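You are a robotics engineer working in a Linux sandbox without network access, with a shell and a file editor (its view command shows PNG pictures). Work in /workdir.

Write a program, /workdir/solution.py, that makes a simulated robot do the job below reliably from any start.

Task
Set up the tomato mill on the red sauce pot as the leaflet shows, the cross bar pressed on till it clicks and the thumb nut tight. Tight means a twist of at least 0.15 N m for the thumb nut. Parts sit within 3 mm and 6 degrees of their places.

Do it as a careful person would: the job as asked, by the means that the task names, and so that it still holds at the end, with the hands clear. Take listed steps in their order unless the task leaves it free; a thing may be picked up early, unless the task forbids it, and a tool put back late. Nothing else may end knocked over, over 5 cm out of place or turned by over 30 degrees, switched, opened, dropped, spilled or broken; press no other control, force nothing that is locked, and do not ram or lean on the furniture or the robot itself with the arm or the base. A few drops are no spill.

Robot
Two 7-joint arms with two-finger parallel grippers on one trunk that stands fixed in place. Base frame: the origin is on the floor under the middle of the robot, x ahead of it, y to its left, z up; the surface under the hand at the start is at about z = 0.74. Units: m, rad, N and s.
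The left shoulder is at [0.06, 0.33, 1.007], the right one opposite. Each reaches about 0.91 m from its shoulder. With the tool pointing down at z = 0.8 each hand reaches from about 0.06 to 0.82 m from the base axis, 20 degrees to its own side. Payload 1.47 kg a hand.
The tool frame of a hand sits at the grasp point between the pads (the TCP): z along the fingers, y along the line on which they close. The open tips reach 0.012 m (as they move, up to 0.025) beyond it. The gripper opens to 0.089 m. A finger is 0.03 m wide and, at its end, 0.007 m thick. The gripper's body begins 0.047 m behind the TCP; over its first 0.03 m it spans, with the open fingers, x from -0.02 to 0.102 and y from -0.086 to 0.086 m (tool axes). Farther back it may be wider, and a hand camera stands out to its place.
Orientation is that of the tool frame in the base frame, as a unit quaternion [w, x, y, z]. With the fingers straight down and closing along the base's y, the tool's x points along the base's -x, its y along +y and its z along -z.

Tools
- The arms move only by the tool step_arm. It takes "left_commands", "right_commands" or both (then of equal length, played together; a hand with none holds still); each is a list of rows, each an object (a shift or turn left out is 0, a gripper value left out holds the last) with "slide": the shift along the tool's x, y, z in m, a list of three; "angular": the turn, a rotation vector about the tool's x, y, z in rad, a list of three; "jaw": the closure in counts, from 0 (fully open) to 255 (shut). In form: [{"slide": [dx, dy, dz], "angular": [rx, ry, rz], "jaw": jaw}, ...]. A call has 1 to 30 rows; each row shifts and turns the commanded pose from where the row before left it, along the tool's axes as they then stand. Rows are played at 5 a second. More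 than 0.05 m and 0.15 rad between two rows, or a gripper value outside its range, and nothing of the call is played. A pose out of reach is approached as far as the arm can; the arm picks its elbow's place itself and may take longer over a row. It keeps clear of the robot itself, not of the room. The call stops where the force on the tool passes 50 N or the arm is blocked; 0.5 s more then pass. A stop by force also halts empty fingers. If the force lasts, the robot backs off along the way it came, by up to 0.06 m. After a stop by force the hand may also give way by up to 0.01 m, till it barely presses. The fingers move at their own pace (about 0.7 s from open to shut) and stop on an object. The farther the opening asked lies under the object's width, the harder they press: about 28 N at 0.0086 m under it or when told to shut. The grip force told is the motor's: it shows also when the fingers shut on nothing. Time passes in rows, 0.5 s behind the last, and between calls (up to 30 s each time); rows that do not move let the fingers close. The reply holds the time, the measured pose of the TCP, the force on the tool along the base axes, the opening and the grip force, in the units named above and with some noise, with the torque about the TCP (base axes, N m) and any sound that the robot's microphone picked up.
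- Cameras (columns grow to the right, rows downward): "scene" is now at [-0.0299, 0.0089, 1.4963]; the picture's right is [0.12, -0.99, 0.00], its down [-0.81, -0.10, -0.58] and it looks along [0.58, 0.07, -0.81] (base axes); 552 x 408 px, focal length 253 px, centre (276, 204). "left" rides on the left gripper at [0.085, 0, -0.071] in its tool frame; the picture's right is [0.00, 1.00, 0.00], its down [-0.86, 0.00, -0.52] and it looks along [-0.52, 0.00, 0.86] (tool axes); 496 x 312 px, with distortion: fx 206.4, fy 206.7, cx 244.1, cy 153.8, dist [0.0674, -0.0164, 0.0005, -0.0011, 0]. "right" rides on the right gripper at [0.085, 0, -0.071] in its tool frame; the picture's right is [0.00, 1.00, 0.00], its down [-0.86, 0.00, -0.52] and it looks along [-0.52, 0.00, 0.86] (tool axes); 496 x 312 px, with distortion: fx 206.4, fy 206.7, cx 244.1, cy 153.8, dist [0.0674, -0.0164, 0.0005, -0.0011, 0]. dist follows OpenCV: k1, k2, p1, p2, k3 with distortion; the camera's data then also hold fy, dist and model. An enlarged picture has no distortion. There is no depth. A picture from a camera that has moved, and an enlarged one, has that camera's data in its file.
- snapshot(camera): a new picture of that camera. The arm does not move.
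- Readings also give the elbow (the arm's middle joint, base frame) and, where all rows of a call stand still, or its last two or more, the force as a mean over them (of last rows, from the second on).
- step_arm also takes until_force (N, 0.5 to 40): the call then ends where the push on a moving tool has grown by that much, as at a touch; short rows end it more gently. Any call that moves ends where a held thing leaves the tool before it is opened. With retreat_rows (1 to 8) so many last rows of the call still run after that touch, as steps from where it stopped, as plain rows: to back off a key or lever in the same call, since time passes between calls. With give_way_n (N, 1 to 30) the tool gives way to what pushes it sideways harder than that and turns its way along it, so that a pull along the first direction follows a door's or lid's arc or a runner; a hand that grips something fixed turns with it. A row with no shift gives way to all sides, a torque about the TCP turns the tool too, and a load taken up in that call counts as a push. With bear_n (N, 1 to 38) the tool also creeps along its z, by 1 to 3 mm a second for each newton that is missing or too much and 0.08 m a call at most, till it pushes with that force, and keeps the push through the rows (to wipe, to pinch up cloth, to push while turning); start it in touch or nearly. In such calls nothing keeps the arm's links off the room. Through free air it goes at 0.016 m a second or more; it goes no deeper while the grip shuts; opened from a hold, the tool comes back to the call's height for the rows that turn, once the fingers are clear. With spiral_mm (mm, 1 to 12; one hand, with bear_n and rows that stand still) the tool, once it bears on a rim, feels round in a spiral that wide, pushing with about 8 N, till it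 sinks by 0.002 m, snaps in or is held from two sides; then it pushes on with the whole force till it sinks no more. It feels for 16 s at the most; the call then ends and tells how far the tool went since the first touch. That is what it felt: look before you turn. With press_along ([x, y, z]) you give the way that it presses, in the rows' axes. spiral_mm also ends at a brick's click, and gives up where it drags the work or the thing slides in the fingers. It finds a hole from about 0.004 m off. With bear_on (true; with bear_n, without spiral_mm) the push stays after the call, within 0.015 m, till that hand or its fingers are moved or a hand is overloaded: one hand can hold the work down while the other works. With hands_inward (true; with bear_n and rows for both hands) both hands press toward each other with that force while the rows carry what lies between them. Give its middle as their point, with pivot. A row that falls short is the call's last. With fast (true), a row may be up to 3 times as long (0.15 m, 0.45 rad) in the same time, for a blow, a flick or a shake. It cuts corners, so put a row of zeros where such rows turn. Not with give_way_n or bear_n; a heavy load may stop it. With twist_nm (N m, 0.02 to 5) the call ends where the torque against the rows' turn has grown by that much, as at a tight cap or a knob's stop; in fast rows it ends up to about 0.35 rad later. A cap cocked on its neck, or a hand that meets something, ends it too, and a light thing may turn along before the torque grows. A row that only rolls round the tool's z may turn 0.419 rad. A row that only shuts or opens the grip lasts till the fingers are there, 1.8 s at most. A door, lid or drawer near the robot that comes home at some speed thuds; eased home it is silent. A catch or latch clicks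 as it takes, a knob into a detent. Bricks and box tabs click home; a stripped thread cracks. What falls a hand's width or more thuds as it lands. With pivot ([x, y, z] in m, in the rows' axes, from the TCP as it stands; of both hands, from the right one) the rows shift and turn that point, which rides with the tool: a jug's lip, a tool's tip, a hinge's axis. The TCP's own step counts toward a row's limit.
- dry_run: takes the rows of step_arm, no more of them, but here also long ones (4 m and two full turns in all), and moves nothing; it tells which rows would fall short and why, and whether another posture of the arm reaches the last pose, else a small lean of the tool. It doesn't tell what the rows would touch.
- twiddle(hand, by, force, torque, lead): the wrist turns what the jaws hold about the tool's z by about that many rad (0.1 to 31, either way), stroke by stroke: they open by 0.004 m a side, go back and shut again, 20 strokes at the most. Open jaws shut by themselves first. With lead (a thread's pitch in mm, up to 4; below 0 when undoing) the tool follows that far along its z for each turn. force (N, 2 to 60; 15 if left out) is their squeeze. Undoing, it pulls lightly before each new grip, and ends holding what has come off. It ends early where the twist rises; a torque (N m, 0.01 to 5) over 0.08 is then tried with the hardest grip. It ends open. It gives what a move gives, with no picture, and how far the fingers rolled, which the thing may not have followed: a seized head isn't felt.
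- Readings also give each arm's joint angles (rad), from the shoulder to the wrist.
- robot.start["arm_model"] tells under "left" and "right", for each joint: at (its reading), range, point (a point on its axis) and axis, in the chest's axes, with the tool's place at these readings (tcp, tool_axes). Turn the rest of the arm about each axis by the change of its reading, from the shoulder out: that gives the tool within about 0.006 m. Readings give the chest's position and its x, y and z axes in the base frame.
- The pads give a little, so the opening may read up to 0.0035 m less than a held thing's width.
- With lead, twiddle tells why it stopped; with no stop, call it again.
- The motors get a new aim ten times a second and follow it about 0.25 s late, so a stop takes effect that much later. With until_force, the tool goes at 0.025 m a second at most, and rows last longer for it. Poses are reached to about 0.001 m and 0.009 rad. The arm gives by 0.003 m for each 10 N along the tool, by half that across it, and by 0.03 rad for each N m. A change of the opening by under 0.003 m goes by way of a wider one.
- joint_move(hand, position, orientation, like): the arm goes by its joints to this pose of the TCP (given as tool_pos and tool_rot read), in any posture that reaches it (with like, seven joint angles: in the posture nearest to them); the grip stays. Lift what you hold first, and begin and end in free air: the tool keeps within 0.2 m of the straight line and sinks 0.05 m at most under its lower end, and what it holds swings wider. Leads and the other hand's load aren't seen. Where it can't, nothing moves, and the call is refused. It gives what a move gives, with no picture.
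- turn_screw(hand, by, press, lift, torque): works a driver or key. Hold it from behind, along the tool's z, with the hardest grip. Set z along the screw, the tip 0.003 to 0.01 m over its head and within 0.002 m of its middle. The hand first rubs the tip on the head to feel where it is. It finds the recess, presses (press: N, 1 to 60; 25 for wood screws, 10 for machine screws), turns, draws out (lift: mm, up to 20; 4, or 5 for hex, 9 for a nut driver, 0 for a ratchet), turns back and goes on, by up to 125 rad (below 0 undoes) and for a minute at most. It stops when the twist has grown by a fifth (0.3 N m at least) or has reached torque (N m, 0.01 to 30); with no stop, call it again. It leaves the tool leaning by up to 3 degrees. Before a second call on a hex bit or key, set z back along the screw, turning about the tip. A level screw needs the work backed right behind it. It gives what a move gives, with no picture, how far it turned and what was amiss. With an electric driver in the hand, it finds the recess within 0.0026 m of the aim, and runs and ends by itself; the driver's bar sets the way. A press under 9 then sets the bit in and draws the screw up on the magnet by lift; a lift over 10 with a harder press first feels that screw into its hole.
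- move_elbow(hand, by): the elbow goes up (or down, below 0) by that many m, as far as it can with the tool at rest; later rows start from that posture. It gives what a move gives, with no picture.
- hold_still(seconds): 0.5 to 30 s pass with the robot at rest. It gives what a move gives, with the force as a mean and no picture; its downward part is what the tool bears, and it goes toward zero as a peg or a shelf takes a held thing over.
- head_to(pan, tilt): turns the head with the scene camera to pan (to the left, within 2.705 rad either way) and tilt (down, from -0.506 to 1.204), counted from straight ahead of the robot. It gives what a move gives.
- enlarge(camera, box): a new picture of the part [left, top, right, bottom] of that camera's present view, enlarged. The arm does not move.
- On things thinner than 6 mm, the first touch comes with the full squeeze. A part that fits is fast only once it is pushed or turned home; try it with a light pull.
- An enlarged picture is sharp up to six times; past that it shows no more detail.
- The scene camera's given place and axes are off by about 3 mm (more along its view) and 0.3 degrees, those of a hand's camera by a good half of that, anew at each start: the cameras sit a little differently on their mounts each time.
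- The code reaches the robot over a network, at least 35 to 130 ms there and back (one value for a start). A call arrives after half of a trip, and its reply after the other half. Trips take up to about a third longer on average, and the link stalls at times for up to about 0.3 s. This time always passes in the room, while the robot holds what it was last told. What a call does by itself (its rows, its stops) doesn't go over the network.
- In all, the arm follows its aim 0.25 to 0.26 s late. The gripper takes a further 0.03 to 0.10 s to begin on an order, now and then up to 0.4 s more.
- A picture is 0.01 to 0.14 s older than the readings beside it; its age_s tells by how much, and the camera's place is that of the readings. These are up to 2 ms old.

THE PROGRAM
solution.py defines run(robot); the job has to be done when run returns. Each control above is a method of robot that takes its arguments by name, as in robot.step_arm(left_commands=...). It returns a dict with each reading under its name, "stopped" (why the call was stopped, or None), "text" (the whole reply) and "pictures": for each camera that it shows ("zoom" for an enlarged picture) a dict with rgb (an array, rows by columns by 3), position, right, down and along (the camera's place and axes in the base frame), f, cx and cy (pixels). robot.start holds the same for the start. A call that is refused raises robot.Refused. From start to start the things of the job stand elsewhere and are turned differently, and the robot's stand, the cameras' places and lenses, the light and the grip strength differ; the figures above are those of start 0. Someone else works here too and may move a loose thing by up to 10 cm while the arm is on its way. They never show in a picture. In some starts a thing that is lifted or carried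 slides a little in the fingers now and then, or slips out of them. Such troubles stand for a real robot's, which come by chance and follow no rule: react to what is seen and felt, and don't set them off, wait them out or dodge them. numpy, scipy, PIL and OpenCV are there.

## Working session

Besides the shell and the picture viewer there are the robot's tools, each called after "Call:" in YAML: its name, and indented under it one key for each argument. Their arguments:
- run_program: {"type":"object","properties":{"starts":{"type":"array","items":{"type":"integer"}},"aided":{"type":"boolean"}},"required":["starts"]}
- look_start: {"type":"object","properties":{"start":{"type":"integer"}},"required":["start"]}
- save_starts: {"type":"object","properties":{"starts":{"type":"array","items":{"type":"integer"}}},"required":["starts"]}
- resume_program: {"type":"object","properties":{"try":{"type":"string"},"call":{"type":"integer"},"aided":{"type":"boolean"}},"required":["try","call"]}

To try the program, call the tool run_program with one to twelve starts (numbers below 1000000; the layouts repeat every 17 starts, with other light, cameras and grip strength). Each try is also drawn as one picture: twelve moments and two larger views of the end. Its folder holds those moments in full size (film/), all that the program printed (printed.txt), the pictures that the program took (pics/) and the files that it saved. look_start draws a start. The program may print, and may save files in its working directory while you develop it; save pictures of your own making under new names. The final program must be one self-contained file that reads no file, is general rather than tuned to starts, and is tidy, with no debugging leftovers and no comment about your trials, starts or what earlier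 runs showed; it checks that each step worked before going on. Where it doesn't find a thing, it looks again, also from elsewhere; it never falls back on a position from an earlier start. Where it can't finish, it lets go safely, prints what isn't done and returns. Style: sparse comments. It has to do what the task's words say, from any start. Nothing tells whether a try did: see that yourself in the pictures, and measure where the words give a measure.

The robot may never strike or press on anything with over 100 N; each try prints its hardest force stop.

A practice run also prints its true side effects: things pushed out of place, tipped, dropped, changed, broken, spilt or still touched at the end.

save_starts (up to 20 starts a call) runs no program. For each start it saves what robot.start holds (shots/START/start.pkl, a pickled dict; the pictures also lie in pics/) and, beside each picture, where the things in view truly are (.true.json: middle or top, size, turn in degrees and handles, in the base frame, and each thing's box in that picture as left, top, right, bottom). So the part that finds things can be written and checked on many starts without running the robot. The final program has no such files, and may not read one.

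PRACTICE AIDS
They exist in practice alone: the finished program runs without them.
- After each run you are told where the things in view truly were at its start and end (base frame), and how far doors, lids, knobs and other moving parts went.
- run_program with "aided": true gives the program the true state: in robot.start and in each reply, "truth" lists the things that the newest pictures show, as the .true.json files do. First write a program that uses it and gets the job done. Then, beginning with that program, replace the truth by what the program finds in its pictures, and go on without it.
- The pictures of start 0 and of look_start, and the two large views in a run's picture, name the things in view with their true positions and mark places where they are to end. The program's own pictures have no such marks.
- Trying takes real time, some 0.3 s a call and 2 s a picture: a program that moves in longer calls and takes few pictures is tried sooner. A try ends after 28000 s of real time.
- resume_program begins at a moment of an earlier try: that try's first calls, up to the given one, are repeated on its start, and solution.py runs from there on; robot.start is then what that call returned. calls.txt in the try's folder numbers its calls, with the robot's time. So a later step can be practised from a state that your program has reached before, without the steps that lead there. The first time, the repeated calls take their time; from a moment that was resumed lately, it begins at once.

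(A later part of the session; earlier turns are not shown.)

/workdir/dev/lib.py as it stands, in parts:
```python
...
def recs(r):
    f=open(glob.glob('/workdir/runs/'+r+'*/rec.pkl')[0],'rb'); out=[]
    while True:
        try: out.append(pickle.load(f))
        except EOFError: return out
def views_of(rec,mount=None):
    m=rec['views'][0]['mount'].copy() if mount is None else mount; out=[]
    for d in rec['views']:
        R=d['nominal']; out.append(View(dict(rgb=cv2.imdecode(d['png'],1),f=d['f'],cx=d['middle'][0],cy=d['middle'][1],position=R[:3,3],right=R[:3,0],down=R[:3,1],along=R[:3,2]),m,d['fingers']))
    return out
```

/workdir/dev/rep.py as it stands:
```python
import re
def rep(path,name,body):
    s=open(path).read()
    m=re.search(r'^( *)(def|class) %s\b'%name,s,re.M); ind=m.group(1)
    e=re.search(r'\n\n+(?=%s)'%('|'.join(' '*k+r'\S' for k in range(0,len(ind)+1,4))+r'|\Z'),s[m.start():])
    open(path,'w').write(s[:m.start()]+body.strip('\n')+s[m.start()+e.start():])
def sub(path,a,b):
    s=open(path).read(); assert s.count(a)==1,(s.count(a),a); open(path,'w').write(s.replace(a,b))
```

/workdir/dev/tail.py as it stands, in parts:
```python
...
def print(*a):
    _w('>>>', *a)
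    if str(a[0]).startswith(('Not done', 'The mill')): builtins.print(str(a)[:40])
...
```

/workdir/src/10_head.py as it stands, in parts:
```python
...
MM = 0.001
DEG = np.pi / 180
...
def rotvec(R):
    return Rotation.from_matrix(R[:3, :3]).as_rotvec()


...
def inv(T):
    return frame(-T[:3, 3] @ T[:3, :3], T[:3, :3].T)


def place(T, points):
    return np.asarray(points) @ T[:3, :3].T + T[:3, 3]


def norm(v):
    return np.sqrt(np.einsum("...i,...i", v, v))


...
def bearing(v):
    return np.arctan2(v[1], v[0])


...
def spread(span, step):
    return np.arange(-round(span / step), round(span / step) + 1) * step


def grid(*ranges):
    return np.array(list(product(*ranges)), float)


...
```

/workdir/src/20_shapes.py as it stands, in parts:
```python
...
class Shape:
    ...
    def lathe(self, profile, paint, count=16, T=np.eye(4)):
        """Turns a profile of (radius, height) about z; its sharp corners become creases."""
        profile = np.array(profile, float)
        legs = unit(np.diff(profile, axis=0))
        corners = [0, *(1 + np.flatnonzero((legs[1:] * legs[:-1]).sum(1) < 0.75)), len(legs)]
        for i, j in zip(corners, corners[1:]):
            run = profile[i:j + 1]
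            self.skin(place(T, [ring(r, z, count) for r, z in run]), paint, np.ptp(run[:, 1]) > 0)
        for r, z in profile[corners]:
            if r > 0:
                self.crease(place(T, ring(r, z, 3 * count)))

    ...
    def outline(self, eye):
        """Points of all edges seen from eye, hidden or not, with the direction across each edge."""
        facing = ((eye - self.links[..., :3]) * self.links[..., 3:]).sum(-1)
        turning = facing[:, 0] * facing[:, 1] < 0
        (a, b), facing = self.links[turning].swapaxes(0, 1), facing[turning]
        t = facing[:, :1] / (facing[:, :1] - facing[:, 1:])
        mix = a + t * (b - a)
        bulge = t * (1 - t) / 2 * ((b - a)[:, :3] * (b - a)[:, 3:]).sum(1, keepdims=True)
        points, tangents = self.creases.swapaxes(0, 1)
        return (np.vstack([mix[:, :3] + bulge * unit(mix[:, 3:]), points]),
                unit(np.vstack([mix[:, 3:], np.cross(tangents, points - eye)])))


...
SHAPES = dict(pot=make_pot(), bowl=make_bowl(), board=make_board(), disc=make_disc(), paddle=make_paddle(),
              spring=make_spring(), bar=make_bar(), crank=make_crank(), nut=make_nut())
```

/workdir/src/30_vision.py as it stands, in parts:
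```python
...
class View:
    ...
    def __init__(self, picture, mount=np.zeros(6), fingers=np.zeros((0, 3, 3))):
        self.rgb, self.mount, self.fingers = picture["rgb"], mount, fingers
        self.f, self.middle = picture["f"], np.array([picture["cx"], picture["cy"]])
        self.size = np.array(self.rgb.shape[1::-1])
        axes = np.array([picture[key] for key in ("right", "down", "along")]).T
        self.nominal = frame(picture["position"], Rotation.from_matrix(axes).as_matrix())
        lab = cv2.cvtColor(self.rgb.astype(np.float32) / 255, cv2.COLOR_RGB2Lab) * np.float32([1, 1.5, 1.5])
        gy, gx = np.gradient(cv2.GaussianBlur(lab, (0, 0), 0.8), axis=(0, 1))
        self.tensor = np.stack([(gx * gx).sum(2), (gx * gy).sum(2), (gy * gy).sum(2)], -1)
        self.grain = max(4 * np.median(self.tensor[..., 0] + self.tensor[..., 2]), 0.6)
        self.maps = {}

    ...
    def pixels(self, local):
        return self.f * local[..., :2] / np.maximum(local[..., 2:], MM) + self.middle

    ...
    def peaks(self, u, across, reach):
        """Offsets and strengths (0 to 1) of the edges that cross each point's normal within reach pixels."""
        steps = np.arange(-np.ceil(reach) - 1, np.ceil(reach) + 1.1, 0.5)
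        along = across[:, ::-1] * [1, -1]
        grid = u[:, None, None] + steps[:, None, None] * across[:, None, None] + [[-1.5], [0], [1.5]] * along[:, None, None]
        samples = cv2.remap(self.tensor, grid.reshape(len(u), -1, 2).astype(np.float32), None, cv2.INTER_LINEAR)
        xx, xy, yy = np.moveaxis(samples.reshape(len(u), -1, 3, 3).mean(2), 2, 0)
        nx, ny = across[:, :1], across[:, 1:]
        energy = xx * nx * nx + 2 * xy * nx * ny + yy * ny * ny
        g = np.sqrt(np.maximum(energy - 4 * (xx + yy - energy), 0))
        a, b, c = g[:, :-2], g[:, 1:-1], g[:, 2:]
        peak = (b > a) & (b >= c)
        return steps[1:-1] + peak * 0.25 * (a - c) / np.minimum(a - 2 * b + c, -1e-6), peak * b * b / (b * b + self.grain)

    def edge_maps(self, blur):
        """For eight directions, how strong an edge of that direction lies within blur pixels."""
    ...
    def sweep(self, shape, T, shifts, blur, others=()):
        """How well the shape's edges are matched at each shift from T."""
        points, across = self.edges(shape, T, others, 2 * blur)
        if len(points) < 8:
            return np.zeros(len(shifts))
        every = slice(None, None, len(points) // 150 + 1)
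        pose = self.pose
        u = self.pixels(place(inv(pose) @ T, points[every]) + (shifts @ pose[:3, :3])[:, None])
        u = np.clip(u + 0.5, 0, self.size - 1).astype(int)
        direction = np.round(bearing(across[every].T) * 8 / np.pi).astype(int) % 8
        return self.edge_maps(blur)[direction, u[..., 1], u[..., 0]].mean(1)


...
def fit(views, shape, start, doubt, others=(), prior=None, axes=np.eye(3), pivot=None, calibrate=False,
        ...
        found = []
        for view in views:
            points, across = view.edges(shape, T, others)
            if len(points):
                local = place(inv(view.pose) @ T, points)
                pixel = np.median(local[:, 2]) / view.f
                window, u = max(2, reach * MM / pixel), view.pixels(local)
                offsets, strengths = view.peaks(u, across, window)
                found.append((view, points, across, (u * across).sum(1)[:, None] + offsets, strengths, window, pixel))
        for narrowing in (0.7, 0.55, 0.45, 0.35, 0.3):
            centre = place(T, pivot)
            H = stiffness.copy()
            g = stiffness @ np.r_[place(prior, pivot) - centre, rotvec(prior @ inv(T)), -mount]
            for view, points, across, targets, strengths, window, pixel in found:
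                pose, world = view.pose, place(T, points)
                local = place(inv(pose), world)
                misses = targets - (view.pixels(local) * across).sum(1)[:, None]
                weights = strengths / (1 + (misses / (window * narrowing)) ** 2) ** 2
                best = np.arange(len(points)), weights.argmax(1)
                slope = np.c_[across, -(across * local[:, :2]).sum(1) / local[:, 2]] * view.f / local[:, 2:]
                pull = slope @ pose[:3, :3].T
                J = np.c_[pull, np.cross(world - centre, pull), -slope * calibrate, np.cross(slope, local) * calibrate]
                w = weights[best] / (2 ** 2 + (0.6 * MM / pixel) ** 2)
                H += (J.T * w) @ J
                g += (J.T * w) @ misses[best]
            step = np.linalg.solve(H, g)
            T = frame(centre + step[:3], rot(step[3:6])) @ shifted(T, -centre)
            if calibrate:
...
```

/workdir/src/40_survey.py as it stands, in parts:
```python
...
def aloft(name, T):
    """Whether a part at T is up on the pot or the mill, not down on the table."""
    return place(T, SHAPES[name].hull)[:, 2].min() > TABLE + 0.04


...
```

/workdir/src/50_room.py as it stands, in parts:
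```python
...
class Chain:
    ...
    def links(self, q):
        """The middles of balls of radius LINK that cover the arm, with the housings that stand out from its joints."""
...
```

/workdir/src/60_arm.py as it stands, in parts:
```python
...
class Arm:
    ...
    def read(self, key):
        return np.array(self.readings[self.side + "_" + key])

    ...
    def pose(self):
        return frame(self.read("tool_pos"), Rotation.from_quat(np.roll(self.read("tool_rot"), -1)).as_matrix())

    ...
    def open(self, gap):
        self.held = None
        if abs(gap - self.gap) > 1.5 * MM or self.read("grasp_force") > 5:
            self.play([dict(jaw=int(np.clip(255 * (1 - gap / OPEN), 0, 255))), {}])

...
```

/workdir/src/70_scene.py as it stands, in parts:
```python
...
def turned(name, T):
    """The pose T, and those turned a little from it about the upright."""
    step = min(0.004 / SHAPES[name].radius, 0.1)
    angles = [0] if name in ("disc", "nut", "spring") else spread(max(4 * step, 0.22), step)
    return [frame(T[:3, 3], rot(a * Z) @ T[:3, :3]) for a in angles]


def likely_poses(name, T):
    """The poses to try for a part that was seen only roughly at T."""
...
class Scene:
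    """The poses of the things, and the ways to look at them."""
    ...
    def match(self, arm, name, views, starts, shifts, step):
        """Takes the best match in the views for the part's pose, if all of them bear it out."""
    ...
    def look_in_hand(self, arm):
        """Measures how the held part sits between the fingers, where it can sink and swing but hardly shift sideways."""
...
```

```bash
cd /workdir; ls runs | tail -20; ls runs/031_start37; grep -v '^    #' runs/031_start37/log.txt | grep -v NONE | cut -c1-200 | tail -90
```

```text
026_start50
026_start51
027_start35
027_start37
027_start40
027_start42
028_start37
029_start42
030_start37
030_start38
030_start39
030_start41
030_start43
030_start46
031_start37
031_start41
031_start44
031_start45
031_start47
031_start48
calls.txt
film
film.png
log.txt
pics
printed.txt
rec.pkl
solution.py
state.pkl
463 HAND#32 paddle ok [0.73, 0.73, 0.73, 0.73] d [ 0.1 -0.2  0. ] [ 0.1 -0.  -0.1] (593.2,53.4,834.5) y-31.8 l0.2 ERR(-0.5,-0.6,-0.5) dy0.2 tilt0 cpu3
467 -- insert call 179
490 MATCH#33 paddle ok [0.82 0.69] (593.3,53.6,810.5) y-31.9 l0.3 ERR(0.5,-0.3,-0.6) dy0.1 tilt0 cpu6 
490 -- install spring call 198
504 MATCH#34 spring ok [0.53 0.67] (729.8,-92.5,740.0) y7.9 l0.0 ERR(-0.1,-0.4,-0.2) dy0.0 tilt0 cpu5 
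504 PLAN spring  tilt 15 pitch 15 yaw 18 gap 31 q [ 0.34  0.69  0.    1.48 -0.01  0.71  0.03] cpu6
525 GRASP#35 spring ok [0.51 0.67 0.81] (729.9,-92.7,740.1) y5.9 l0.0 ERR(-0.0,-0.6,-0.1) dy0.0 tilt0 gap 17.1
527 HAND#36 spring ok [0.71, 0.76, 0.63, 0.63] d [-0.   0.4  0. ] [-0.2  0.  -0.1] (730.5,-93.0,769.9) y6.0 l0.2 ERR(-0.4,0.1,-0.3) dy0.0 tilt0 cpu1
527 -- put_on spring call 211
532 BASE#37 bowl ok [0.85] (592.2,52.5,804.1) y176.6 l0.1 ERR(0.4,-0.8,0.1) dy-0.4 tilt0 gap 17.1
532 HAND#38 spring ok [0.72, 0.74, 0.66, 0.66] d [-0.3  0.3  1.4] [ 0.  -0.7 -0. ] (593.4,52.8,955.7) y58.1 l0.9 ERR(0.4,-0.9,-1.6) dy0.0 tilt1 cpu2
540 HAND#39 spring ok [0.76, 0.73, 0.62, 0.61] d [ 0.4 -0.3 -1.5] [ 0.1 -0.6  0.1] (592.8,53.8,937.2) y58.0 l0.5 ERR(-0.1,0.1,-0.1) dy0.0 tilt1 cpu2
544 -- insert call 219
583 MATCH#40 spring ok [0.74 0.71] (596.1,53.6,852.4) y65.3 l0.8 ERR(2.0,-1.2,-1.9) dy0.0 tilt0 cpu2 
583 MATCH#41 paddle ok [0.77 0.75] (593.5,54.2,810.8) y-31.8 l0.2 ERR(-0.3,-0.6,-0.2) dy0.2 tilt0 cpu7 
583 MATCH#42 bowl ok [0.81 0.81] (592.1,52.9,804.0) y176.5 l0.3 ERR(0.4,-0.4,-0.2) dy-0.5 tilt0 cpu12 
583 -- install bar call 264
616 MATCH#43 bar ok [0.88 0.75] (631.4,-466.8,740.0) y163.9 l0.0 ERR(-0.6,-0.8,-0.0) dy-0.1 tilt0 cpu2 
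616 PLAN bar makeshift tilt 45 pitch 45 yaw -16 gap 38 q [-0.17  0.33  0.    2.66  0.13 -0.63 -0.03] cpu1
634 GRASP#44 bar ok [0.87 0.76 0.91] (631.4,-466.8,739.9) y163.9 l0.0 ERR(-0.6,-0.8,-0.1) dy-0.1 tilt0 gap 24.1
636 -- set_aside call 277
636 REFUSED joint_move it found no way there; nothing moved
657 MATCH#45 bar ok [0.81 0.91] (591.4,-369.8,740.0) y135.4 l0.0 ERR(-0.6,-0.8,-0.1) dy-0.6 tilt0 cpu1 
657 PLAN bar  tilt 0 pitch 0 yaw -45 gap 38 q [-0.07  0.37  0.    1.96  0.    0.82  0.7 ] cpu0
668 GRASP#46 bar ok [0.81 0.91 0.91] (591.4,-369.8,740.0) y135.3 l0.0 ERR(-0.6,-0.8,-0.1) dy-0.7 tilt0 gap 24.0
670 HAND#47 bar ok [0.87, 0.87, 0.88, 0.87] d [0.  0.4 0.5] [-0.  -0.4  0.1] (591.3,-371.5,769.6) y135.2 l0.2 ERR(0.4,-0.5,-0.9) dy0.2 tilt0 cpu1
670 -- put_on bar call 296
676 >>> setback: the bar slipped out of the hand
676 -- back_off call 298
676 -- back_off call 298
676 -- install bar call 298
682 MATCH#48 bowl ok [0.72 0.64] (592.1,52.7,804.2) y176.5 l0.1 ERR(0.3,-0.6,0.3) dy-0.5 tilt0 cpu11 
698 MATCH#49 spring ok [0.71 0.7 ] (593.3,52.9,848.5) y68.6 l0.4 ERR(0.3,0.1,-5.7) dy0.0 tilt0 cpu2 
698 MATCH#50 paddle ok [0.54 0.59] (593.8,53.4,811.6) y-31.3 l0.2 ERR(0.6,-0.7,0.5) dy-1.3 tilt0 cpu8 
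714 MATCH#51 bar FAIL [0.01 0.04] (606.3,-347.4,751.6) y124.0 l0.6 ERR(-16.6,-357.4,-69.6) dy29.0 tilt128 cpu2 
714 >>> the bar is not where it was expected: looking further
719 SIGHT#52 bar [] cpu4
731 SIGHT#53 bar [] cpu3
738 SIGHT#54 bar ['(223.0,-0.1,752.3) y91.4 l94.1ERR(-396.0,-10.0,-84.8) dy-3.6 tilt128'] cpu3
747 MATCH#55 bar ok [0.43 0.28] (226.4,9.1,763.5) y89.8 l96.2 ERR(-392.6,-0.9,-69.6) dy-5.2 tilt128 cpu1 
747 -- rake bar call 339
747 >>> setback: the bar lies where the hand cannot get at it
747 -- back_off call 339
758 -- back_off call 340
758 -- install bar call 340
764 MATCH#56 bar FAIL [0.27 0.37] (219.9,5.1,753.1) y88.7 l91.7 ERR(-399.1,-5.0,-84.7) dy-6.3 tilt128 cpu2 
764 >>> the bar is not where it was expected: looking further
769 SIGHT#57 bar [] cpu5
782 SIGHT#58 bar [] cpu3
789 SIGHT#59 bar ['(222.7,-10.0,752.3) y90.2 l93.9ERR(-396.3,-20.0,-81.1) dy-4.8 tilt128'] cpu2
798 MATCH#60 bar FAIL [0.38 0.11] (220.5,10.4,754.0) y89.8 l104.0 ERR(-398.6,0.3,-79.7) dy-5.2 tilt128 cpu1 
798 >>> the bar is not where it was expected: looking further
803 SIGHT#61 bar ['(556.0,-51.8,740.0) y82.9 l0.0ERR(-67.0,-61.8,-80.0) dy-12.1 tilt128', '(553.8,-51.3,751.7) y80.6 l85.0ERR(-65.3,-61.9,-84.8) dy-14.4 tilt128'] cpu4
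813 POSTURE [ 0.55  0.05  0.    2.38 -0.04  0.37 -2.03] [0.393, 0.047, 0.161, 2.381, -0.065, 0.363, -2.011]
816 MATCH#62 bar FAIL [0.17 0.2 ] (545.1,-40.2,740.0) y90.5 l0.0 ERR(-77.9,-50.2,-80.0) dy-4.5 tilt128 cpu5 
816 >>> the bar is not where it was expected: looking further
823 POSTURE [ 0.55  0.04  0.    2.37 -0.04  0.39 -2.03] [0.363, 0.037, 0.188, 2.368, -0.065, 0.389, -2.012]
826 MATCH#63 bar FAIL [0.16 0.2 ] (537.4,-37.5,770.3) y91.0 l84.6 ERR(-81.6,-47.4,-64.2) dy-4.0 tilt128 cpu5 
826 >>> the bar is not where it was expected: looking further
834 SIGHT#64 bar ['(154.5,78.3,752.0) y89.6 l89.7ERR(-464.5,68.3,-80.1) dy-5.4 tilt128', '(154.2,40.0,752.0) y89.7 l89.6ERR(-464.8,30.0,-80.1) dy-5.3 tilt128', '(154.1,4.0,752.0) y89.7 l90.0ERR(-464.9
851 MATCH#65 bar ok [0.51 0.28] (160.5,86.1,765.2) y89.8 l84.9 ERR(-458.5,76.1,-67.1) dy-5.2 tilt128 cpu1 
851 -- rake bar call 396
851 >>> setback: the bar lies where the hand cannot get at it
851 -- back_off call 396
862 -- back_off call 397
862 -- install bar call 397
868 MATCH#66 bar ok [0.53 0.26] (160.4,111.7,754.8) y89.8 l81.5 ERR(-458.7,101.7,-77.3) dy-5.2 tilt128 cpu2 
868 -- rake bar call 401
868 >>> setback: the bar lies where the hand cannot get at it
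868 -- back_off call 401
879 -- back_off call 402
879 -- install bar call 402
884 MATCH#67 bar ok [0.49 0.31] (159.9,132.8,764.9) y89.8 l81.9 ERR(-459.1,122.8,-67.0) dy-5.2 tilt128 cpu1 
884 -- rake bar call 406
884 >>> setback: the bar lies where the hand cannot get at it
884 -- back_off call 406
896 -- back_off call 407
896 >>> Not done: fit the bar, fit the crank, fit the nut, tighten the nut, centre the mill
896 END cpu 466 
      pot {'centre': [0.596, 0.055, 0.79], 'yaw': -3.0, 'tilt': 0, 'foot_top_z': [0.74, 0.84]} 
      bowl {'centre': [0.54, 0.056, 0.852], 'yaw': 87.0, 'tilt': 0, 'foot_top_z': [0.804, 0.901]} 
      disc {'centre': [0.594, 0.054, 0.819], 'yaw': 38.0, 'tilt': 0, 'foot_top_z': [0.808, 0.83]} 
      paddle {'centre': [0.593, 0.054, 0.871], 'yaw': -30.0, 'tilt': 0, 'foot_top_z': [0.811, 0.931]} 
      spring {'centre': [0.593, 0.053, 0.871], 'yaw': 101.0, 'tilt': 0, 'foot_top_z': [0.854, 0.887]} 
      crank {'centre': [0.424, -0.035, 0.765], 'yaw': 85.0, 'tilt': 0, 'foot_top_z': [0.74, 0.79]} 
      bar {'centre': [0.623, 0.01, 0.875], 'yaw': 95.0, 'tilt': 128, 'foot_top_z': [0.82, 0.93]} 
      nut {'centre': [0.782, -0.338, 0.75], 'yaw': -44.0, 'tilt': 0, 'foot_top_z': [0.74, 0.759]} 
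      tin {'centre': [0.99, 0.36, 0.799], 'yaw': -5.0, 'tilt': 0, 'foot_top_z': [0.74, 0.858]} 
      leaflet {'centre': [0.974, 0.02, 0.873], 'yaw': -90.0, 'tilt': 0, 'foot_top_z': [0.74, 1.005]} 
      board {'centre': [0.678, -0.233, 0.754], 'yaw': -88.0, 'tilt': 0, 'foot_top_z': [0.74, 0.768]}
```

```bash
cd /workdir; for d in runs/02[0-9]_* runs/03*; do if [ -f $d/log.txt ]; then n=$(grep -c 'slipped out' $d/log.txt); e=$(grep -E 'Not done|mill is set' $d/log.txt | cut -c1-60); echo "$d slips=$n $(grep 'slipped out' $d/log.txt | awk '{print $5}' | tr '\n' ' ') | $e"; fi; done
```

```text
runs/025_start36 slips=0  | 141 >>> Not done: fit the bowl, fit the disc, fit the paddle
runs/025_start50 slips=0  | 448 >>> Not done: fit the bowl, fit the disc, fit the paddle
runs/025_start51 slips=0  | 383 >>> Not done: fit the bowl, fit the disc, fit the paddle
runs/026_start36 slips=0  | 329 >>> Not done: fit the bowl, fit the disc, fit the paddle
runs/026_start50 slips=1 bowl  | 1026 >>> Not done: centre the mill
runs/026_start51 slips=0  | 832 >>> Not done: centre the mill
runs/027_start35 slips=1 bar  | 1227 >>> The mill is set up.
runs/027_start37 slips=0  | 545 >>> Not done: fit the spring, fit the bar, fit the crank
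runs/027_start40 slips=1 bar  | 805 >>> The mill is set up.
runs/027_start42 slips=0  | 1192 >>> The mill is set up.
runs/029_start42 slips=0  | 823 >>> The mill is set up.
runs/030_start37 slips=2 bowl slipped  | 976 >>> Not done: fit the nut, tighten the nut, centre the m
runs/030_start38 slips=0  | 1040 >>> The mill is set up.
runs/030_start39 slips=0  | 934 >>> The mill is set up.
runs/030_start41 slips=0  | 479 >>> Not done: fit the spring, fit the bar, fit the crank
runs/030_start43 slips=1 bar  | 971 >>> The mill is set up.
runs/030_start46 slips=0  | 928 >>> The mill is set up.
runs/031_start37 slips=2 disc bar  | 896 >>> Not done: fit the bar, fit the crank, fit the nut, t
runs/031_start41 slips=0  | 1262 >>> The mill is set up.
runs/031_start44 slips=0  | 1054 >>> The mill is set up.
runs/031_start45 slips=0  | 1085 >>> The mill is set up.
runs/031_start47 slips=0  | 1275 >>> The mill is set up.
runs/031_start48 slips=0  | 1148 >>> The mill is set up.
```

```bash
cd /workdir; for d in runs/026_start50 runs/027_start35 runs/027_start40 runs/030_start37 runs/030_start43 runs/031_start37 runs/030_start41; do echo "=== $d"; grep -n -B7 -m3 'slipped out' $d/log.txt | cut -c1-260 | grep -v -E 'PLAN|ROUTE' ; done
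```

```text
=== runs/026_start50
35-79 GRASP#3 bowl ok [0.85 0.79 0.67] (483.8,363.3,740.1) y17.7 l0.2 ERR(0.3,1.4,0.1) dy-0.3 tilt0 gap 4.8
36-    #36 step_arm l t80.7 p[574.8, 346.1, 841.5] F[0.3, 0.2, -4.3] M[-0.09, -0.24, 0.01] gap 4.8 q3 -0.03 
37-81 HAND#4 bowl ok [0.32, 0.58, 0.55, 0.48] d [-0.4  0.   2.2] [-2.2 -0.1  1.2] (485.3,362.2,763.6) y16.9 l2.1 ERR(-1.3,1.0,3.3) dy-0.1 tilt2 cpu2
38-81 -- put_on bowl call 37
39-    #38 joint_move l t84.5 p[574.8, 347.0, 952.2] F[0.3, 0.2, 0.4] M[0.01, -0.03, -0.01] gap 6.3 q3 -0.04 
40-    #39 joint_move l t85.6 p[574.7, 345.0, 949.3] F[0.6, -0.1, 0.9] M[0.01, -0.02, -0.03] gap 0.0 q3 -0.04 ['stopped (left hand): the held thing left the tool; the commanded pose is now the measured one']
41-84 POSTURE [ 0.47 -0.32  0.    2.63  0.15  0.36 -1.79] [0.031, 0.546, -0.035, 1.319, -0.058, 1.702, 1.365]
42:86 >>> setback: the bowl slipped out of the hand
=== runs/027_start35
315-    #320 step_arm r t450.1 p[577.0, -361.0, 766.5] F[-0.3, -0.3, -0.1] M[-0.02, 0.0, -0.02] gap 38.3 q3 0.02 
316-    #321 step_arm r t451.4 p[577.0, -361.1, 766.6] F[-0.7, -0.7, 1.0] M[-0.07, -0.11, -0.02] gap 24.2 q3 0.02 
317-451 GRASP#41 bar ok [0.92 0.72 0.92] (577.7,-361.5,739.8) y154.1 l0.0 ERR(-0.3,-0.5,-0.2) dy0.1 tilt0 gap 24.2
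318-    #322 step_arm r t453.4 p[577.0, -361.3, 796.1] F[-0.3, 0.1, -1.2] M[0.01, 0.03, 0.02] gap 24.2 q3 0.02 
319-453 HAND#42 bar ok [0.9, 0.91, 0.9, 0.9] d [0.2 0.1 0.5] [-0.  -0.3 -0.2] (577.9,-361.8,768.9) y154.3 l0.3 ERR(-0.1,0.2,-0.7) dy0.3 tilt0 cpu0
320-453 -- put_on bar call 323
321-    #324 joint_move r t456.0 p[594.8, 49.2, 970.7] F[-0.4, 1.2, 0.4] M[-0.14, -0.11, 0.02] gap 0.0 q3 0.02 ['stopped (right hand): the held thing left the tool; the commanded pose is now the measured one']
322:456 >>> setback: the bar slipped out of the hand
=== runs/027_start40
259-    #251 step_arm r t387.0 p[444.1, -267.0, 887.0] F[-0.7, -0.9, -0.2] M[0.01, 0.04, -0.04] gap 37.5 q3 0.06 
260-    #252 joint_move r t388.3 p[499.9, -275.1, 836.4] F[0.5, 0.5, 0.2] M[0.02, -0.01, -0.03] gap 37.5 q3 -0.04 
261-    #254 step_arm r t389.4 p[500.1, -276.0, 836.4] F[0.5, -0.5, -0.5] M[-0.02, 0.01, 0.02] gap 37.5 q3 -0.05 
262-    #255 step_arm r t393.2 p[499.3, -275.5, 765.5] F[-0.3, -0.5, -0.4] M[0.01, 0.01, -0.01] gap 37.5 q3 -0.04 
263-    #256 step_arm r t394.4 p[499.3, -275.5, 765.6] F[1.0, 0.2, -1.0] M[0.08, -0.05, 0.01] gap 24.0 q3 -0.04 
264-394 GRASP#38 bar ok [0.83 0.69 0.94] (499.8,-275.5,739.9) y45.1 l0.0 ERR(-0.2,-0.5,-0.1) dy0.1 tilt0 gap 24.0
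265-    #257 step_arm r t396.5 p[500.9, -275.6, 796.8] F[-0.1, -0.6, -0.4] M[0.02, 0.01, 0.02] gap 0.3 q3 -0.05 ['stopped in row 7 (right hand): the held thing left the tool; the commanded pose is now the measured one']
266:396 >>> setback: the bar slipped out of the hand
=== runs/030_start37
44-    #44 step_arm l t91.8 p[656.7, 302.7, 954.4] F[0.6, -0.2, 0.6] M[-0.01, -0.02, 0.0] gap 18.2 q3 0.01 
45-    #45 joint_move l t95.5 p[685.7, 440.1, 875.7] F[-0.9, -0.4, 0.5] M[0.01, -0.04, 0.04] gap 18.2 q3 -0.03 
46-    #47 step_arm l t96.9 p[685.7, 439.9, 875.5] F[-0.3, 0.5, -0.3] M[0.04, -0.02, 0.04] gap 18.2 q3 -0.03 
47-    #48 step_arm l t100.7 p[671.4, 413.7, 811.6] F[-0.2, 0.5, -0.5] M[0.02, -0.02, 0.01] gap 18.2 q3 -0.04 
48-    #49 step_arm l t102.2 p[671.1, 413.5, 811.9] F[0.9, -0.6, 1.8] M[-0.41, 0.25, 0.18] gap 4.4 q3 -0.04 
49-102 GRASP#5 bowl ok [0.83 0.83 0.64] (629.1,331.7,740.1) y34.6 l0.1 ERR(-1.2,-1.4,0.2) dy-0.4 tilt0 gap 4.4
50-    #50 step_arm l t104.4 p[671.4, 413.0, 842.2] F[0.0, 0.1, 0.2] M[-0.01, 0.02, 0.02] gap 0.0 q3 -0.04 
51:104 >>> setback: the bowl slipped out of the hand
--
682-    #672 head_to r t903.5 p[300.1, -310.0, 1299.9] F[0.9, 0.5, -0.1] M[-0.01, 0.02, 0.02] gap 25.2 q3 0.00 
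683-902 SIGHT#69 nut [] cpu1
684-    #682 joint_move r t909.8 p[681.7, -337.5, 1002.3] F[0.7, -0.7, 0.7] M[0.01, -0.04, -0.02] gap 25.2 q3 -0.04 
685-910 SIGHT#70 nut ['(545.9,-304.0,752.9) y155.7 l89.9ERR(-136.2,41.7,-230.0) dy0.0 tilt4', '(547.4,-296.1,759.1) y-0.9 l180.0ERR(-138.6,40.9,-230.0) dy0.0 tilt4'] cpu2
686-    #688 joint_move r t914.8 p[513.3, -297.1, 845.2] F[-0.1, 0.8, 0.6] M[-0.02, -0.01, 0.01] gap 22.4 q3 -0.01 
687-    #690 joint_move r t916.1 p[513.7, -297.3, 845.2] F[-0.7, -0.3, -0.9] M[0.01, 0.0, -0.02] gap 0.0 q3 -0.01 ['stopped (right hand): the held thing left the tool; the commanded pose is now the measured one']
688-915 POSTURE [ 0.07 -0.   -0.    2.58 -0.01  0.21 -0.71] [0.08, -0.003, -0.009, 2.585, -0.021, 0.213, 0.093]
689:916 >>> the nut slipped out of the hand: looking further
=== runs/030_start43
287-    #279 joint_move r t476.4 p[554.5, -543.8, 1020.8] F[-0.3, -0.3, -0.7] M[-0.01, -0.03, -0.01] gap 23.8 q3 0.08 
288-    #281 joint_move r t479.5 p[512.2, -594.6, 1025.5] F[0.2, 0.3, -1.5] M[0.01, 0.06, -0.01] gap 23.8 q3 -0.07 
289-480 MATCH#43 bar FAIL [0.16 0.31] (593.4,-639.4,900.5) y-178.7 l4.7 ERR(47.1,-39.4,-97.8) dy3.3 tilt10 cpu1 
290-480 >>> the bar is not where it was expected: looking further
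291-    #283 joint_move r t482.8 p[474.5, -425.5, 1177.6] F[-0.6, -0.6, -0.2] M[0.05, -0.01, -0.04] gap 22.0 q3 -0.01 ['heard: thud, thud']
292-    #284 joint_move r t483.9 p[465.4, -413.6, 1188.9] F[-1.1, 0.6, 1.6] M[-0.08, -0.07, -0.04] gap 0.0 q3 -0.01 ['stopped (right hand): the held thing left the tool; the commanded pose is now the measured one']
293-483 POSTURE [ 0.08 -0.45  0.    1.44  0.    2.15 -0.02] [-0.204, -0.29, -0.007, 1.745, 0.01, 1.518, 1.194]
294:484 >>> setback: the bar slipped out of the hand
=== runs/031_start37
94-    #96 step_arm r t289.3 p[527.6, -173.5, 769.6] F[0.3, -0.1, 0.5] M[0.0, 0.02, -0.01] gap 28.5 q3 -0.00 
95-    #97 step_arm r t290.7 p[527.5, -173.6, 769.5] F[0.4, -0.1, 0.1] M[0.03, -0.05, 0.01] gap 13.9 q3 -0.00 
96-291 GRASP#13 disc ok [0.72 0.85 0.85] (527.3,-174.1,740.0) y1.4 l0.0 ERR(-0.7,-0.1,-0.0) dy0.0 tilt0 gap 13.9
97-    #98 step_arm r t292.8 p[528.1, -174.6, 799.2] F[0.8, 0.5, -0.8] M[-0.01, -0.01, 0.02] gap 13.9 q3 -0.00 
98-293 HAND#14 disc ok [0.81, 0.81, 0.81, 0.81] d [0.6 0.1 0.2] [-0.  -0.2  0. ] (528.4,-174.7,769.5) y1.4 l0.2 ERR(0.4,-0.7,0.3) dy0.0 tilt0 cpu1
99-293 -- put_on disc call 99
100-    #100 joint_move r t297.1 p[589.8, -169.9, 1009.8] F[0.4, -0.4, 0.1] M[0.01, -0.02, -0.03] gap 0.0 q3 -0.00 ['stopped (right hand): the held thing left the tool; the commanded pose is now the measured one']
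101:297 >>> setback: the disc slipped out of the hand
--
293-    #294 step_arm r t668.1 p[591.5, -369.2, 766.3] F[-0.4, 0.0, 0.5] M[-0.03, -0.07, -0.03] gap 24.0 q3 -0.01 
294-668 GRASP#46 bar ok [0.81 0.91 0.91] (591.4,-369.8,740.0) y135.3 l0.0 ERR(-0.6,-0.8,-0.1) dy-0.7 tilt0 gap 24.0
295-    #295 step_arm r t670.2 p[591.3, -370.9, 796.2] F[0.1, -0.1, -0.9] M[0.0, -0.01, 0.0] gap 24.0 q3 -0.02 
296-670 HAND#47 bar ok [0.87, 0.87, 0.88, 0.87] d [0.  0.4 0.5] [-0.  -0.4  0.1] (591.3,-371.5,769.6) y135.2 l0.2 ERR(0.4,-0.5,-0.9) dy0.2 tilt0 cpu1
297-670 -- put_on bar call 296
298-    #297 joint_move r t674.2 p[645.3, -181.7, 897.9] F[0.8, 0.2, -1.4] M[-0.03, 0.01, 0.0] gap 24.0 q3 0.00 
299-    #298 joint_move r t676.1 p[592.8, 5.8, 1009.1] F[1.2, 1.6, -0.6] M[-0.06, -0.01, 0.03] gap 0.0 q3 0.02 ['stopped (right hand): the held thing left the tool; the commanded pose is now the measured one']
300:676 >>> setback: the bar slipped out of the hand
=== runs/030_start41
```

```bash
cd /workdir; for d in runs/031_* runs/030_*; do echo "$d $(stat -c '%w' $d/log.txt | cut -c12-19) $(stat -c '%y' $d/log.txt | cut -c12-19) pics=$(ls $d/pics | grep -c png) first=$(stat -c '%y' $d/pics/$(ls $d/pics | head -1) | cut -c12-19) calls=$(wc -l < $d/calls.txt) $(grep END $d/log.txt)"; done; nproc; df -h /workdir | tail -1; du -sh runs
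```

```text
runs/031_start37 23:45:30 00:16:45 pics=165 first=00:00:00 calls=407 896 END cpu 466 
runs/031_start41 23:44:55 00:32:36 pics=151 first=00:00:00 calls=503 1262 END cpu 563 
runs/031_start44 23:45:31 00:25:11 pics=118 first=00:00:00 calls=411 1054 END cpu 443 
runs/031_start45 23:44:55 00:25:39 pics=124 first=00:00:00 calls=440 1085 END cpu 442 
runs/031_start47 23:44:53 00:33:34 pics=138 first=00:00:00 calls=637 1275 END cpu 467 
runs/031_start48 23:44:55 00:28:53 pics=134 first=00:00:00 calls=453 1148 END cpu 500 
runs/030_start37 22:01:15 22:32:05 pics=153 first=00:00:00 calls=720 976 END cpu 197 
runs/030_start38 22:00:50 22:32:53 pics=141 first=00:00:00 calls=534 1040 END cpu 207 
runs/030_start39 22:01:15 22:30:06 pics=124 first=00:00:00 calls=517 934 END cpu 191 
runs/030_start41 22:00:51 22:15:07 pics=186 first=00:00:00 calls=376 479 END cpu 152 
runs/030_start43 22:00:50 22:30:39 pics=151 first=00:00:00 calls=508 971 END cpu 224 
runs/030_start46 22:00:50 22:29:18 pics=131 first=00:00:00 calls=462 928 END cpu 204 
2
/dev/vda        252G  3.0G   79G   4% /
1.6G	runs
```

```bash
cd /workdir; python3 - <<'E'
import re,glob,collections
for f in sorted(glob.glob('runs/031_*/log.txt')):
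    c=collections.Counter(); n=collections.Counter()
    for l in open(f):
        m=re.match(r'\d+ ([A-Z]+)(#\d+)? (\w+)?.*cpu(\d+)',l)
        if m:
            k=m.group(1)+(' '+m.group(3) if m.group(1)=='MATCH' else ''); c[k]+=int(m.group(4)); n[k]+=1
    print(f[5:16],sum(c.values()),' '.join('%s:%d/%d'%(k,v,n[k]) for k,v in c.most_common()))
E
cat runs/031_start44/printed.txt | tail -20; head -30 runs/031_start44/calls.txt
```

```text
031_start37 340 MATCH bowl:114/9 HAND:55/14 SURVEY:48/1 SIGHT:38/9 MATCH paddle:30/4 MATCH bar:23/11 MATCH pot:12/2 PLAN:10/140 MATCH spring:9/3 MATCH disc:1/4
031_start41 453 MATCH bowl:164/11 HAND:69/21 SURVEY:50/1 MATCH paddle:39/5 MATCH pot:31/4 MATCH bar:31/5 ROUTE:24/1 PLAN:11/10 MATCH crank:11/4 MATCH spring:9/2 MATCH disc:5/5 SIGHT:5/1 MATCH nut:4/3
031_start44 356 MATCH bowl:115/8 HAND:68/21 SURVEY:46/1 MATCH paddle:38/5 MATCH bar:24/4 MATCH pot:22/3 ROUTE:15/2 MATCH crank:10/3 PLAN:6/7 MATCH spring:6/2 MATCH nut:4/3 MATCH disc:2/2
031_start45 353 MATCH bowl:116/8 HAND:68/21 SURVEY:50/1 MATCH paddle:39/5 MATCH bar:28/6 MATCH pot:23/3 PLAN:9/11 MATCH crank:8/3 MATCH spring:6/2 MATCH nut:4/3 MATCH disc:2/2
031_start47 366 MATCH bowl:112/8 HAND:72/23 SURVEY:51/1 MATCH paddle:38/5 MATCH bar:22/5 MATCH pot:18/3 ROUTE:17/2 PLAN:11/9 MATCH crank:10/3 MATCH spring:6/2 SIGHT:4/1 MATCH nut:4/3 MATCH disc:1/4
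031_start48 386 MATCH bowl:117/8 HAND:69/21 SURVEY:51/1 MATCH paddle:39/5 MATCH bar:31/7 MATCH pot:25/3 PLAN:17/13 ROUTE:12/2 MATCH crank:10/3 MATCH spring:6/2 SIGHT:4/1 MATCH nut:4/3 MATCH disc:1/2
('The mill is set up.',)
1 3.5 s joint_move
2 5.5 s step_arm
3 9.5 s joint_move
4 10.6 s head_to
5 10.7 s snapshot
6 10.8 s enlarge
7 10.9 s enlarge
8 11.1 s enlarge
9 11.1 s enlarge
10 11.2 s enlarge
11 11.3 s enlarge
12 11.4 s enlarge
13 11.5 s enlarge
14 44.0 s joint_move
15 44.1 s enlarge
16 46.9 s joint_move
17 47.0 s enlarge
18 51.6 s joint_move
19 51.7 s enlarge
20 54.3 s joint_move
21 54.4 s enlarge
22 73.0 s joint_move
23 73.1 s enlarge
24 76.2 s joint_move
25 76.3 s enlarge
26 84.8 s joint_move
27 84.9 s enlarge
28 88.6 s joint_move
29 88.7 s enlarge
30 97.6 s step_arm
```

```bash
cd /workdir; grep -h SURVEY runs/030_*/log.txt | cut -c1-80; export OMP_NUM_THREADS=1 OPENBLAS_NUM_THREADS=1; cat > dev/prof.py <<'E'
exec(open('/workdir/dev/lib.py').read())
import types,cProfile,pstats,resource
def again(run,show=False):
    s=Scene.__new__(Scene); out=[]
    for i,r in enumerate(recs(run)):
        if r['kind'] not in('match','hand'): continue
        n=r['name']; s.things=dict(r['things']); cal=len(r['views'])==4; t=time.process_time()
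        V=views_of(r,np.zeros(6) if cal else None); arm=types.SimpleNamespace(mount=V[0].mount,held=None); ok=True
        try:
            if r['kind']=='match':
                s.fitted=r['fitted']; g=r['guess']
                span=0.03 if SHAPES[n].radius<0.03 else 0.021
                if r['nstarts']!=len(turned(n,g)) or not aloft(n,g) and n!='pot' or n=='pot' and not s.fitted: a=(likely_poses(n,g),grid(spread(span,0.003),spread(span,0.003),[0] if n=='pot' else [0,.004,.008,.012]),0.003)
                else: a=(turned(n,g),grid(spread(0.008,0.002),spread(0.008,0.002),spread(0.006,0.003)),0.002)
                s.match(arm,n,V,*a); T=s.things[n]
            else:
                arm.pose,arm.grasp,arm.held,arm.photo=r['tool'],inv(r['tool'])@r['guess'],n,lambda *a:V[0]
                s.look_in_hand(arm); T=arm.pose@arm.grasp
        except Setback: ok=False; T=r['T']
        d=norm(place(T,SHAPES[n].centre)-place(r['T'],SHAPES[n].centre))*1000; a=norm(rotvec(T@inv(r['T'])))/DEG
        if show or d>0.25 or not ok: print(i,r['kind'],n,ok,'d %.2f a %.2f cpu %.1f'%(d,a,time.process_time()-t))
if __name__=='__main__':
    p=cProfile.Profile(); p.enable(); again(sys.argv[1]); p.disable()
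    pstats.Stats(p).sort_stats('tottime').print_stats(14)
    print({n:(len(s.faces),len(s.links),len(s.creases),len(s.hull)) for n,s in SHAPES.items()},resource.getrusage(0).ru_maxrss/1000)
E
timeout 570 python3 dev/prof.py 031_start44 2>&1 | cut -c1-150 | grep -v '^$'
```

```text
8 SURVEY [ 0.15  -0.526  0.587] cpu19 
9 SURVEY [ 0.15  -0.53   0.598] cpu21 
7 SURVEY [ 0.15  -0.477  0.647] cpu20 
9 SURVEY [ 0.15  -0.517  0.595] cpu21 
9 SURVEY [ 0.291 -0.681  0.444] cpu23 
8 SURVEY [ 0.281 -0.483  0.63 ] cpu22 
         5061486 function calls (5061474 primitive calls) in 183.285 seconds
   Ordered by: internal time
   List reduced from 296 to 14 due to restriction <14>
   ncalls  tottime  percall  cumtime  percall filename:lineno(function)
     4519   86.266    0.019  133.101    0.029 /workdir/src/30_vision.py:3(hidden)
     9038   39.865    0.004   39.865    0.004 {method 'nonzero' of 'numpy.ndarray' objects}
   103562   11.617    0.000   11.617    0.000 {method 'reduce' of 'numpy.ufunc' objects}
     1949    5.255    0.003   58.455    0.030 /workdir/src/30_vision.py:85(sweep)
    19193    4.570    0.000    4.570    0.000 /workdir/src/30_vision.py:35(pixels)
    59413    4.198    0.000    4.216    0.000 /workdir/src/10_head.py:60(place)
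     2570    3.329    0.001    7.301    0.003 /workdir/src/30_vision.py:60(peaks)
     4519    2.855    0.001    5.473    0.001 /workdir/src/20_shapes.py:83(outline)
      338    2.777    0.008   96.453    0.285 /workdir/src/30_vision.py:111(fit)
    26596    1.798    0.000    1.798    0.000 {Rodrigues}
     4519    1.622    0.000  145.971    0.032 /workdir/src/30_vision.py:46(edges)
     2570    1.201    0.000    1.201    0.000 {remap}
{'pot': (1648, 6386, 0, 1533), 'bowl': (2180, 6487, 812, 2566), 'board': (76, 272, 560, 2662), 'disc': (240, 491, 624, 1937), 'paddle': (466, 1925, 83
```

```bash
cd /workdir; export OMP_NUM_THREADS=1 OPENBLAS_NUM_THREADS=1; cp -r src /tmp/src_bak1; python3 - <<'E'
exec(open('dev/rep.py').read())
rep('src/30_vision.py','hidden','''
def ranges(first, beyond):
    """All whole numbers of the given ranges, each with the index of its range."""
    counts = np.maximum(beyond - first, 0)
    return np.arange(counts.sum()) + np.repeat(beyond - counts.cumsum(), counts), np.repeat(np.arange(len(counts)), counts)


def hidden(points, faces, strips=24):
    """Which points lie behind one of the triangles; both are in camera axes. They are paired strip by strip of the picture."""
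    corners = faces.T.copy()
    corners = corners[..., corners[2].min(0) > 0.01]
    u = points.T[:2] / points[:, 2]
    origin = u.min(1, keepdims=True, initial=9)
    scale = strips / ((u - origin).max(initial=0) + 1e-6)
    u, (x, y) = (u - origin) * scale, (corners[:2] / corners[2] - origin[:, None]) * scale
    keys = np.floor(u[1]) * strips + u[0]
    order = keys.argsort()
    strip, j = ranges(y.min(0).clip(0, strips).astype(int), (y.max(0) + 1).clip(0, strips).astype(int))
    i, k = ranges(*(np.searchsorted(keys[order], strip * strips + end.clip(0, strips)[j]) for end in (x.min(0), x.max(0))))
    i, j = order[i], j[k]
    x, y = x.take(j, 1) - u[0, i], y.take(j, 1) - u[1, i]
    share = x[[1, 2, 0]] * y[[2, 0, 1]] - y[[1, 2, 0]] * x[[2, 0, 1]]
    share /= share.sum(0) + 1e-18
    covers = (share.min(0) > -1e-6) & ((share / corners[2].take(j, 1)).sum(0) * (points[i, 2] - 0.8 * MM) > 1)
    return np.bincount(i[covers], minlength=len(points)) > 0
''')
sub('src/10_head.py','''    return np.asarray(points) @ T[:3, :3].T + T[:3, 3]''','''    return (np.reshape(points, (-1, 3)) @ T[:3, :3].T + T[:3, 3]).reshape(np.shape(points))''')
E
timeout 570 python3 dev/prof.py 031_start44 2>&1 | cut -c1-250 | grep -v '^$'
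```

```text
         5798226 function calls (5798214 primitive calls) in 78.913 seconds
   Ordered by: internal time
   List reduced from 304 to 14 due to restriction <14>
   ncalls  tottime  percall  cumtime  percall filename:lineno(function)
     4519   11.409    0.003   24.734    0.005 /workdir/src/30_vision.py:9(hidden)
   130676   10.612    0.000   10.612    0.000 {method 'reduce' of 'numpy.ufunc' objects}
     1949    5.334    0.003   27.845    0.014 /workdir/src/30_vision.py:98(sweep)
    19193    4.715    0.000    4.715    0.000 /workdir/src/30_vision.py:48(pixels)
     2570    3.678    0.001    8.085    0.003 /workdir/src/30_vision.py:73(peaks)
      338    3.226    0.010   40.471    0.120 /workdir/src/30_vision.py:124(fit)
     4519    3.086    0.001    5.957    0.001 /workdir/src/20_shapes.py:83(outline)
    59413    2.779    0.000    3.432    0.000 /workdir/src/10_head.py:60(place)
    15679    2.311    0.000    2.311    0.000 {method 'take' of 'numpy.ndarray' objects}
    26596    1.985    0.000    1.985    0.000 {Rodrigues}
     9038    1.796    0.000    1.796    0.000 {method 'searchsorted' of 'numpy.ndarray' objects}
     4519    1.685    0.000   36.756    0.008 /workdir/src/30_vision.py:59(edges)
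{'pot': (1648, 6386, 0, 1533), 'bowl': (2180, 6487, 812, 2566), 'board': (76, 272, 560, 2662), 'disc': (240, 491, 624, 1937), 'paddle': (466, 1925, 832, 2050), 'spring': (1632, 3554, 0, 318), 'bar': (16, 0, 672, 1985), 'crank': (272, 973, 396, 1382),
```

```bash
cd /workdir; export OMP_NUM_THREADS=1 OPENBLAS_NUM_THREADS=1; python3 - <<'E'
exec(open('dev/rep.py').read())
sub('src/10_head.py','''def norm(v):
    return np.sqrt(np.einsum("...i,...i", v, v))
''','''def dot(a, b):
    return np.einsum("...i,...i", a, b)


def norm(v):
    return np.sqrt(dot(v, v))
''')
sub('src/20_shapes.py','facing = ((eye - self.links[..., :3]) * self.links[..., 3:]).sum(-1)','facing = dot(eye - self.links[..., :3], self.links[..., 3:])')
sub('src/20_shapes.py','((b - a)[:, :3] * (b - a)[:, 3:]).sum(1, keepdims=True)','dot((b - a)[:, :3], (b - a)[:, 3:])[:, None]')
sub('src/20_shapes.py','(legs[1:] * legs[:-1]).sum(1) < 0.75','dot(legs[1:], legs[:-1]) < 0.75')
sub('src/30_vision.py','''        xx, xy, yy = np.moveaxis(samples.reshape(len(u), -1, 3, 3).mean(2), 2, 0)
''','''        xx, xy, yy = np.moveaxis(samples[:, ::3] + samples[:, 1::3] + samples[:, 2::3], 2, 0) / 3
''')
sub('src/30_vision.py','''        u = self.pixels(place(inv(pose) @ T, points[every]) + (shifts @ pose[:3, :3])[:, None])
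        u = np.clip(u + 0.5, 0, self.size - 1).astype(int)
        direction = np.round(bearing(across[every].T) * 8 / np.pi).astype(int) % 8
        return self.edge_maps(blur)[direction, u[..., 1], u[..., 0]].mean(1)
''','''        x, y, z = np.float32(place(inv(pose) @ T, points[every]).T[:, None]) + np.float32((shifts @ pose[:3, :3]).T[..., None])
        zoom = np.float32(self.f) / np.maximum(z, MM)
        column, row = ((v * zoom + np.float32(middle + 0.5)).clip(0, int(size) - 1).astype(np.int32)
                       for v, middle, size in zip((x, y), self.middle, self.size))
        direction = np.round(bearing(across[every].T) * 8 / np.pi).astype(int) % 8
        return self.edge_maps(blur).take((direction * self.size[1] + row) * self.size[0] + column).mean(1)
''')
sub('src/30_vision.py','(u * across).sum(1)[:, None] + offsets','dot(u, across)[:, None] + offsets')
sub('src/30_vision.py','(view.pixels(local) * across).sum(1)[:, None]','dot(view.pixels(local), across)[:, None]')
sub('src/30_vision.py','-(across * local[:, :2]).sum(1) / local[:, 2]','-dot(across, local[:, :2]) / local[:, 2]')
sub('src/30_vision.py','np.stack([(gx * gx).sum(2), (gx * gy).sum(2), (gy * gy).sum(2)], -1)','np.stack([dot(gx, gx), dot(gx, gy), dot(gy, gy)], -1)')
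E
timeout 570 python3 dev/prof.py 031_start44 2>&1 | cut -c1-150 | grep -v '^$'; python3 -c "
import numpy as np; print(np.__version__)"
```

```text
         5943954 function calls (5943942 primitive calls) in 67.771 seconds
   Ordered by: internal time
   List reduced from 306 to 14 due to restriction <14>
   ncalls  tottime  percall  cumtime  percall filename:lineno(function)
     4519   11.489    0.003   24.847    0.005 /workdir/src/30_vision.py:9(hidden)
    96454    5.867    0.000    5.867    0.000 {method 'reduce' of 'numpy.ufunc' objects}
     2570    4.477    0.002    6.254    0.002 /workdir/src/30_vision.py:73(peaks)
      338    3.223    0.010   40.184    0.119 /workdir/src/30_vision.py:126(fit)
    17628    3.176    0.000    3.176    0.000 {method 'take' of 'numpy.ndarray' objects}
     1949    2.969    0.002   18.378    0.009 /workdir/src/30_vision.py:98(sweep)
    59413    2.802    0.000    3.457    0.000 /workdir/src/10_head.py:60(place)
     4519    2.200    0.000    4.388    0.001 /workdir/src/20_shapes.py:83(outline)
    26596    2.023    0.000    2.023    0.000 {Rodrigues}
     9038    1.792    0.000    1.792    0.000 {method 'searchsorted' of 'numpy.ndarray' objects}
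     4519    1.662    0.000   35.209    0.008 /workdir/src/30_vision.py:59(edges)
    46062    1.525    0.000    1.525    0.000 {built-in method numpy._core._multiarray_umath.c_einsum}
     2570    1.359    0.001    1.359    0.001 {remap}
{'pot': (1648, 6386, 0, 1533), 'bowl': (2180, 6487, 812, 2566), 'board': (76, 272, 560, 2662), 'disc': (240, 491, 624, 1937), 'paddle': (466, 1925, 83
2.3.5
```

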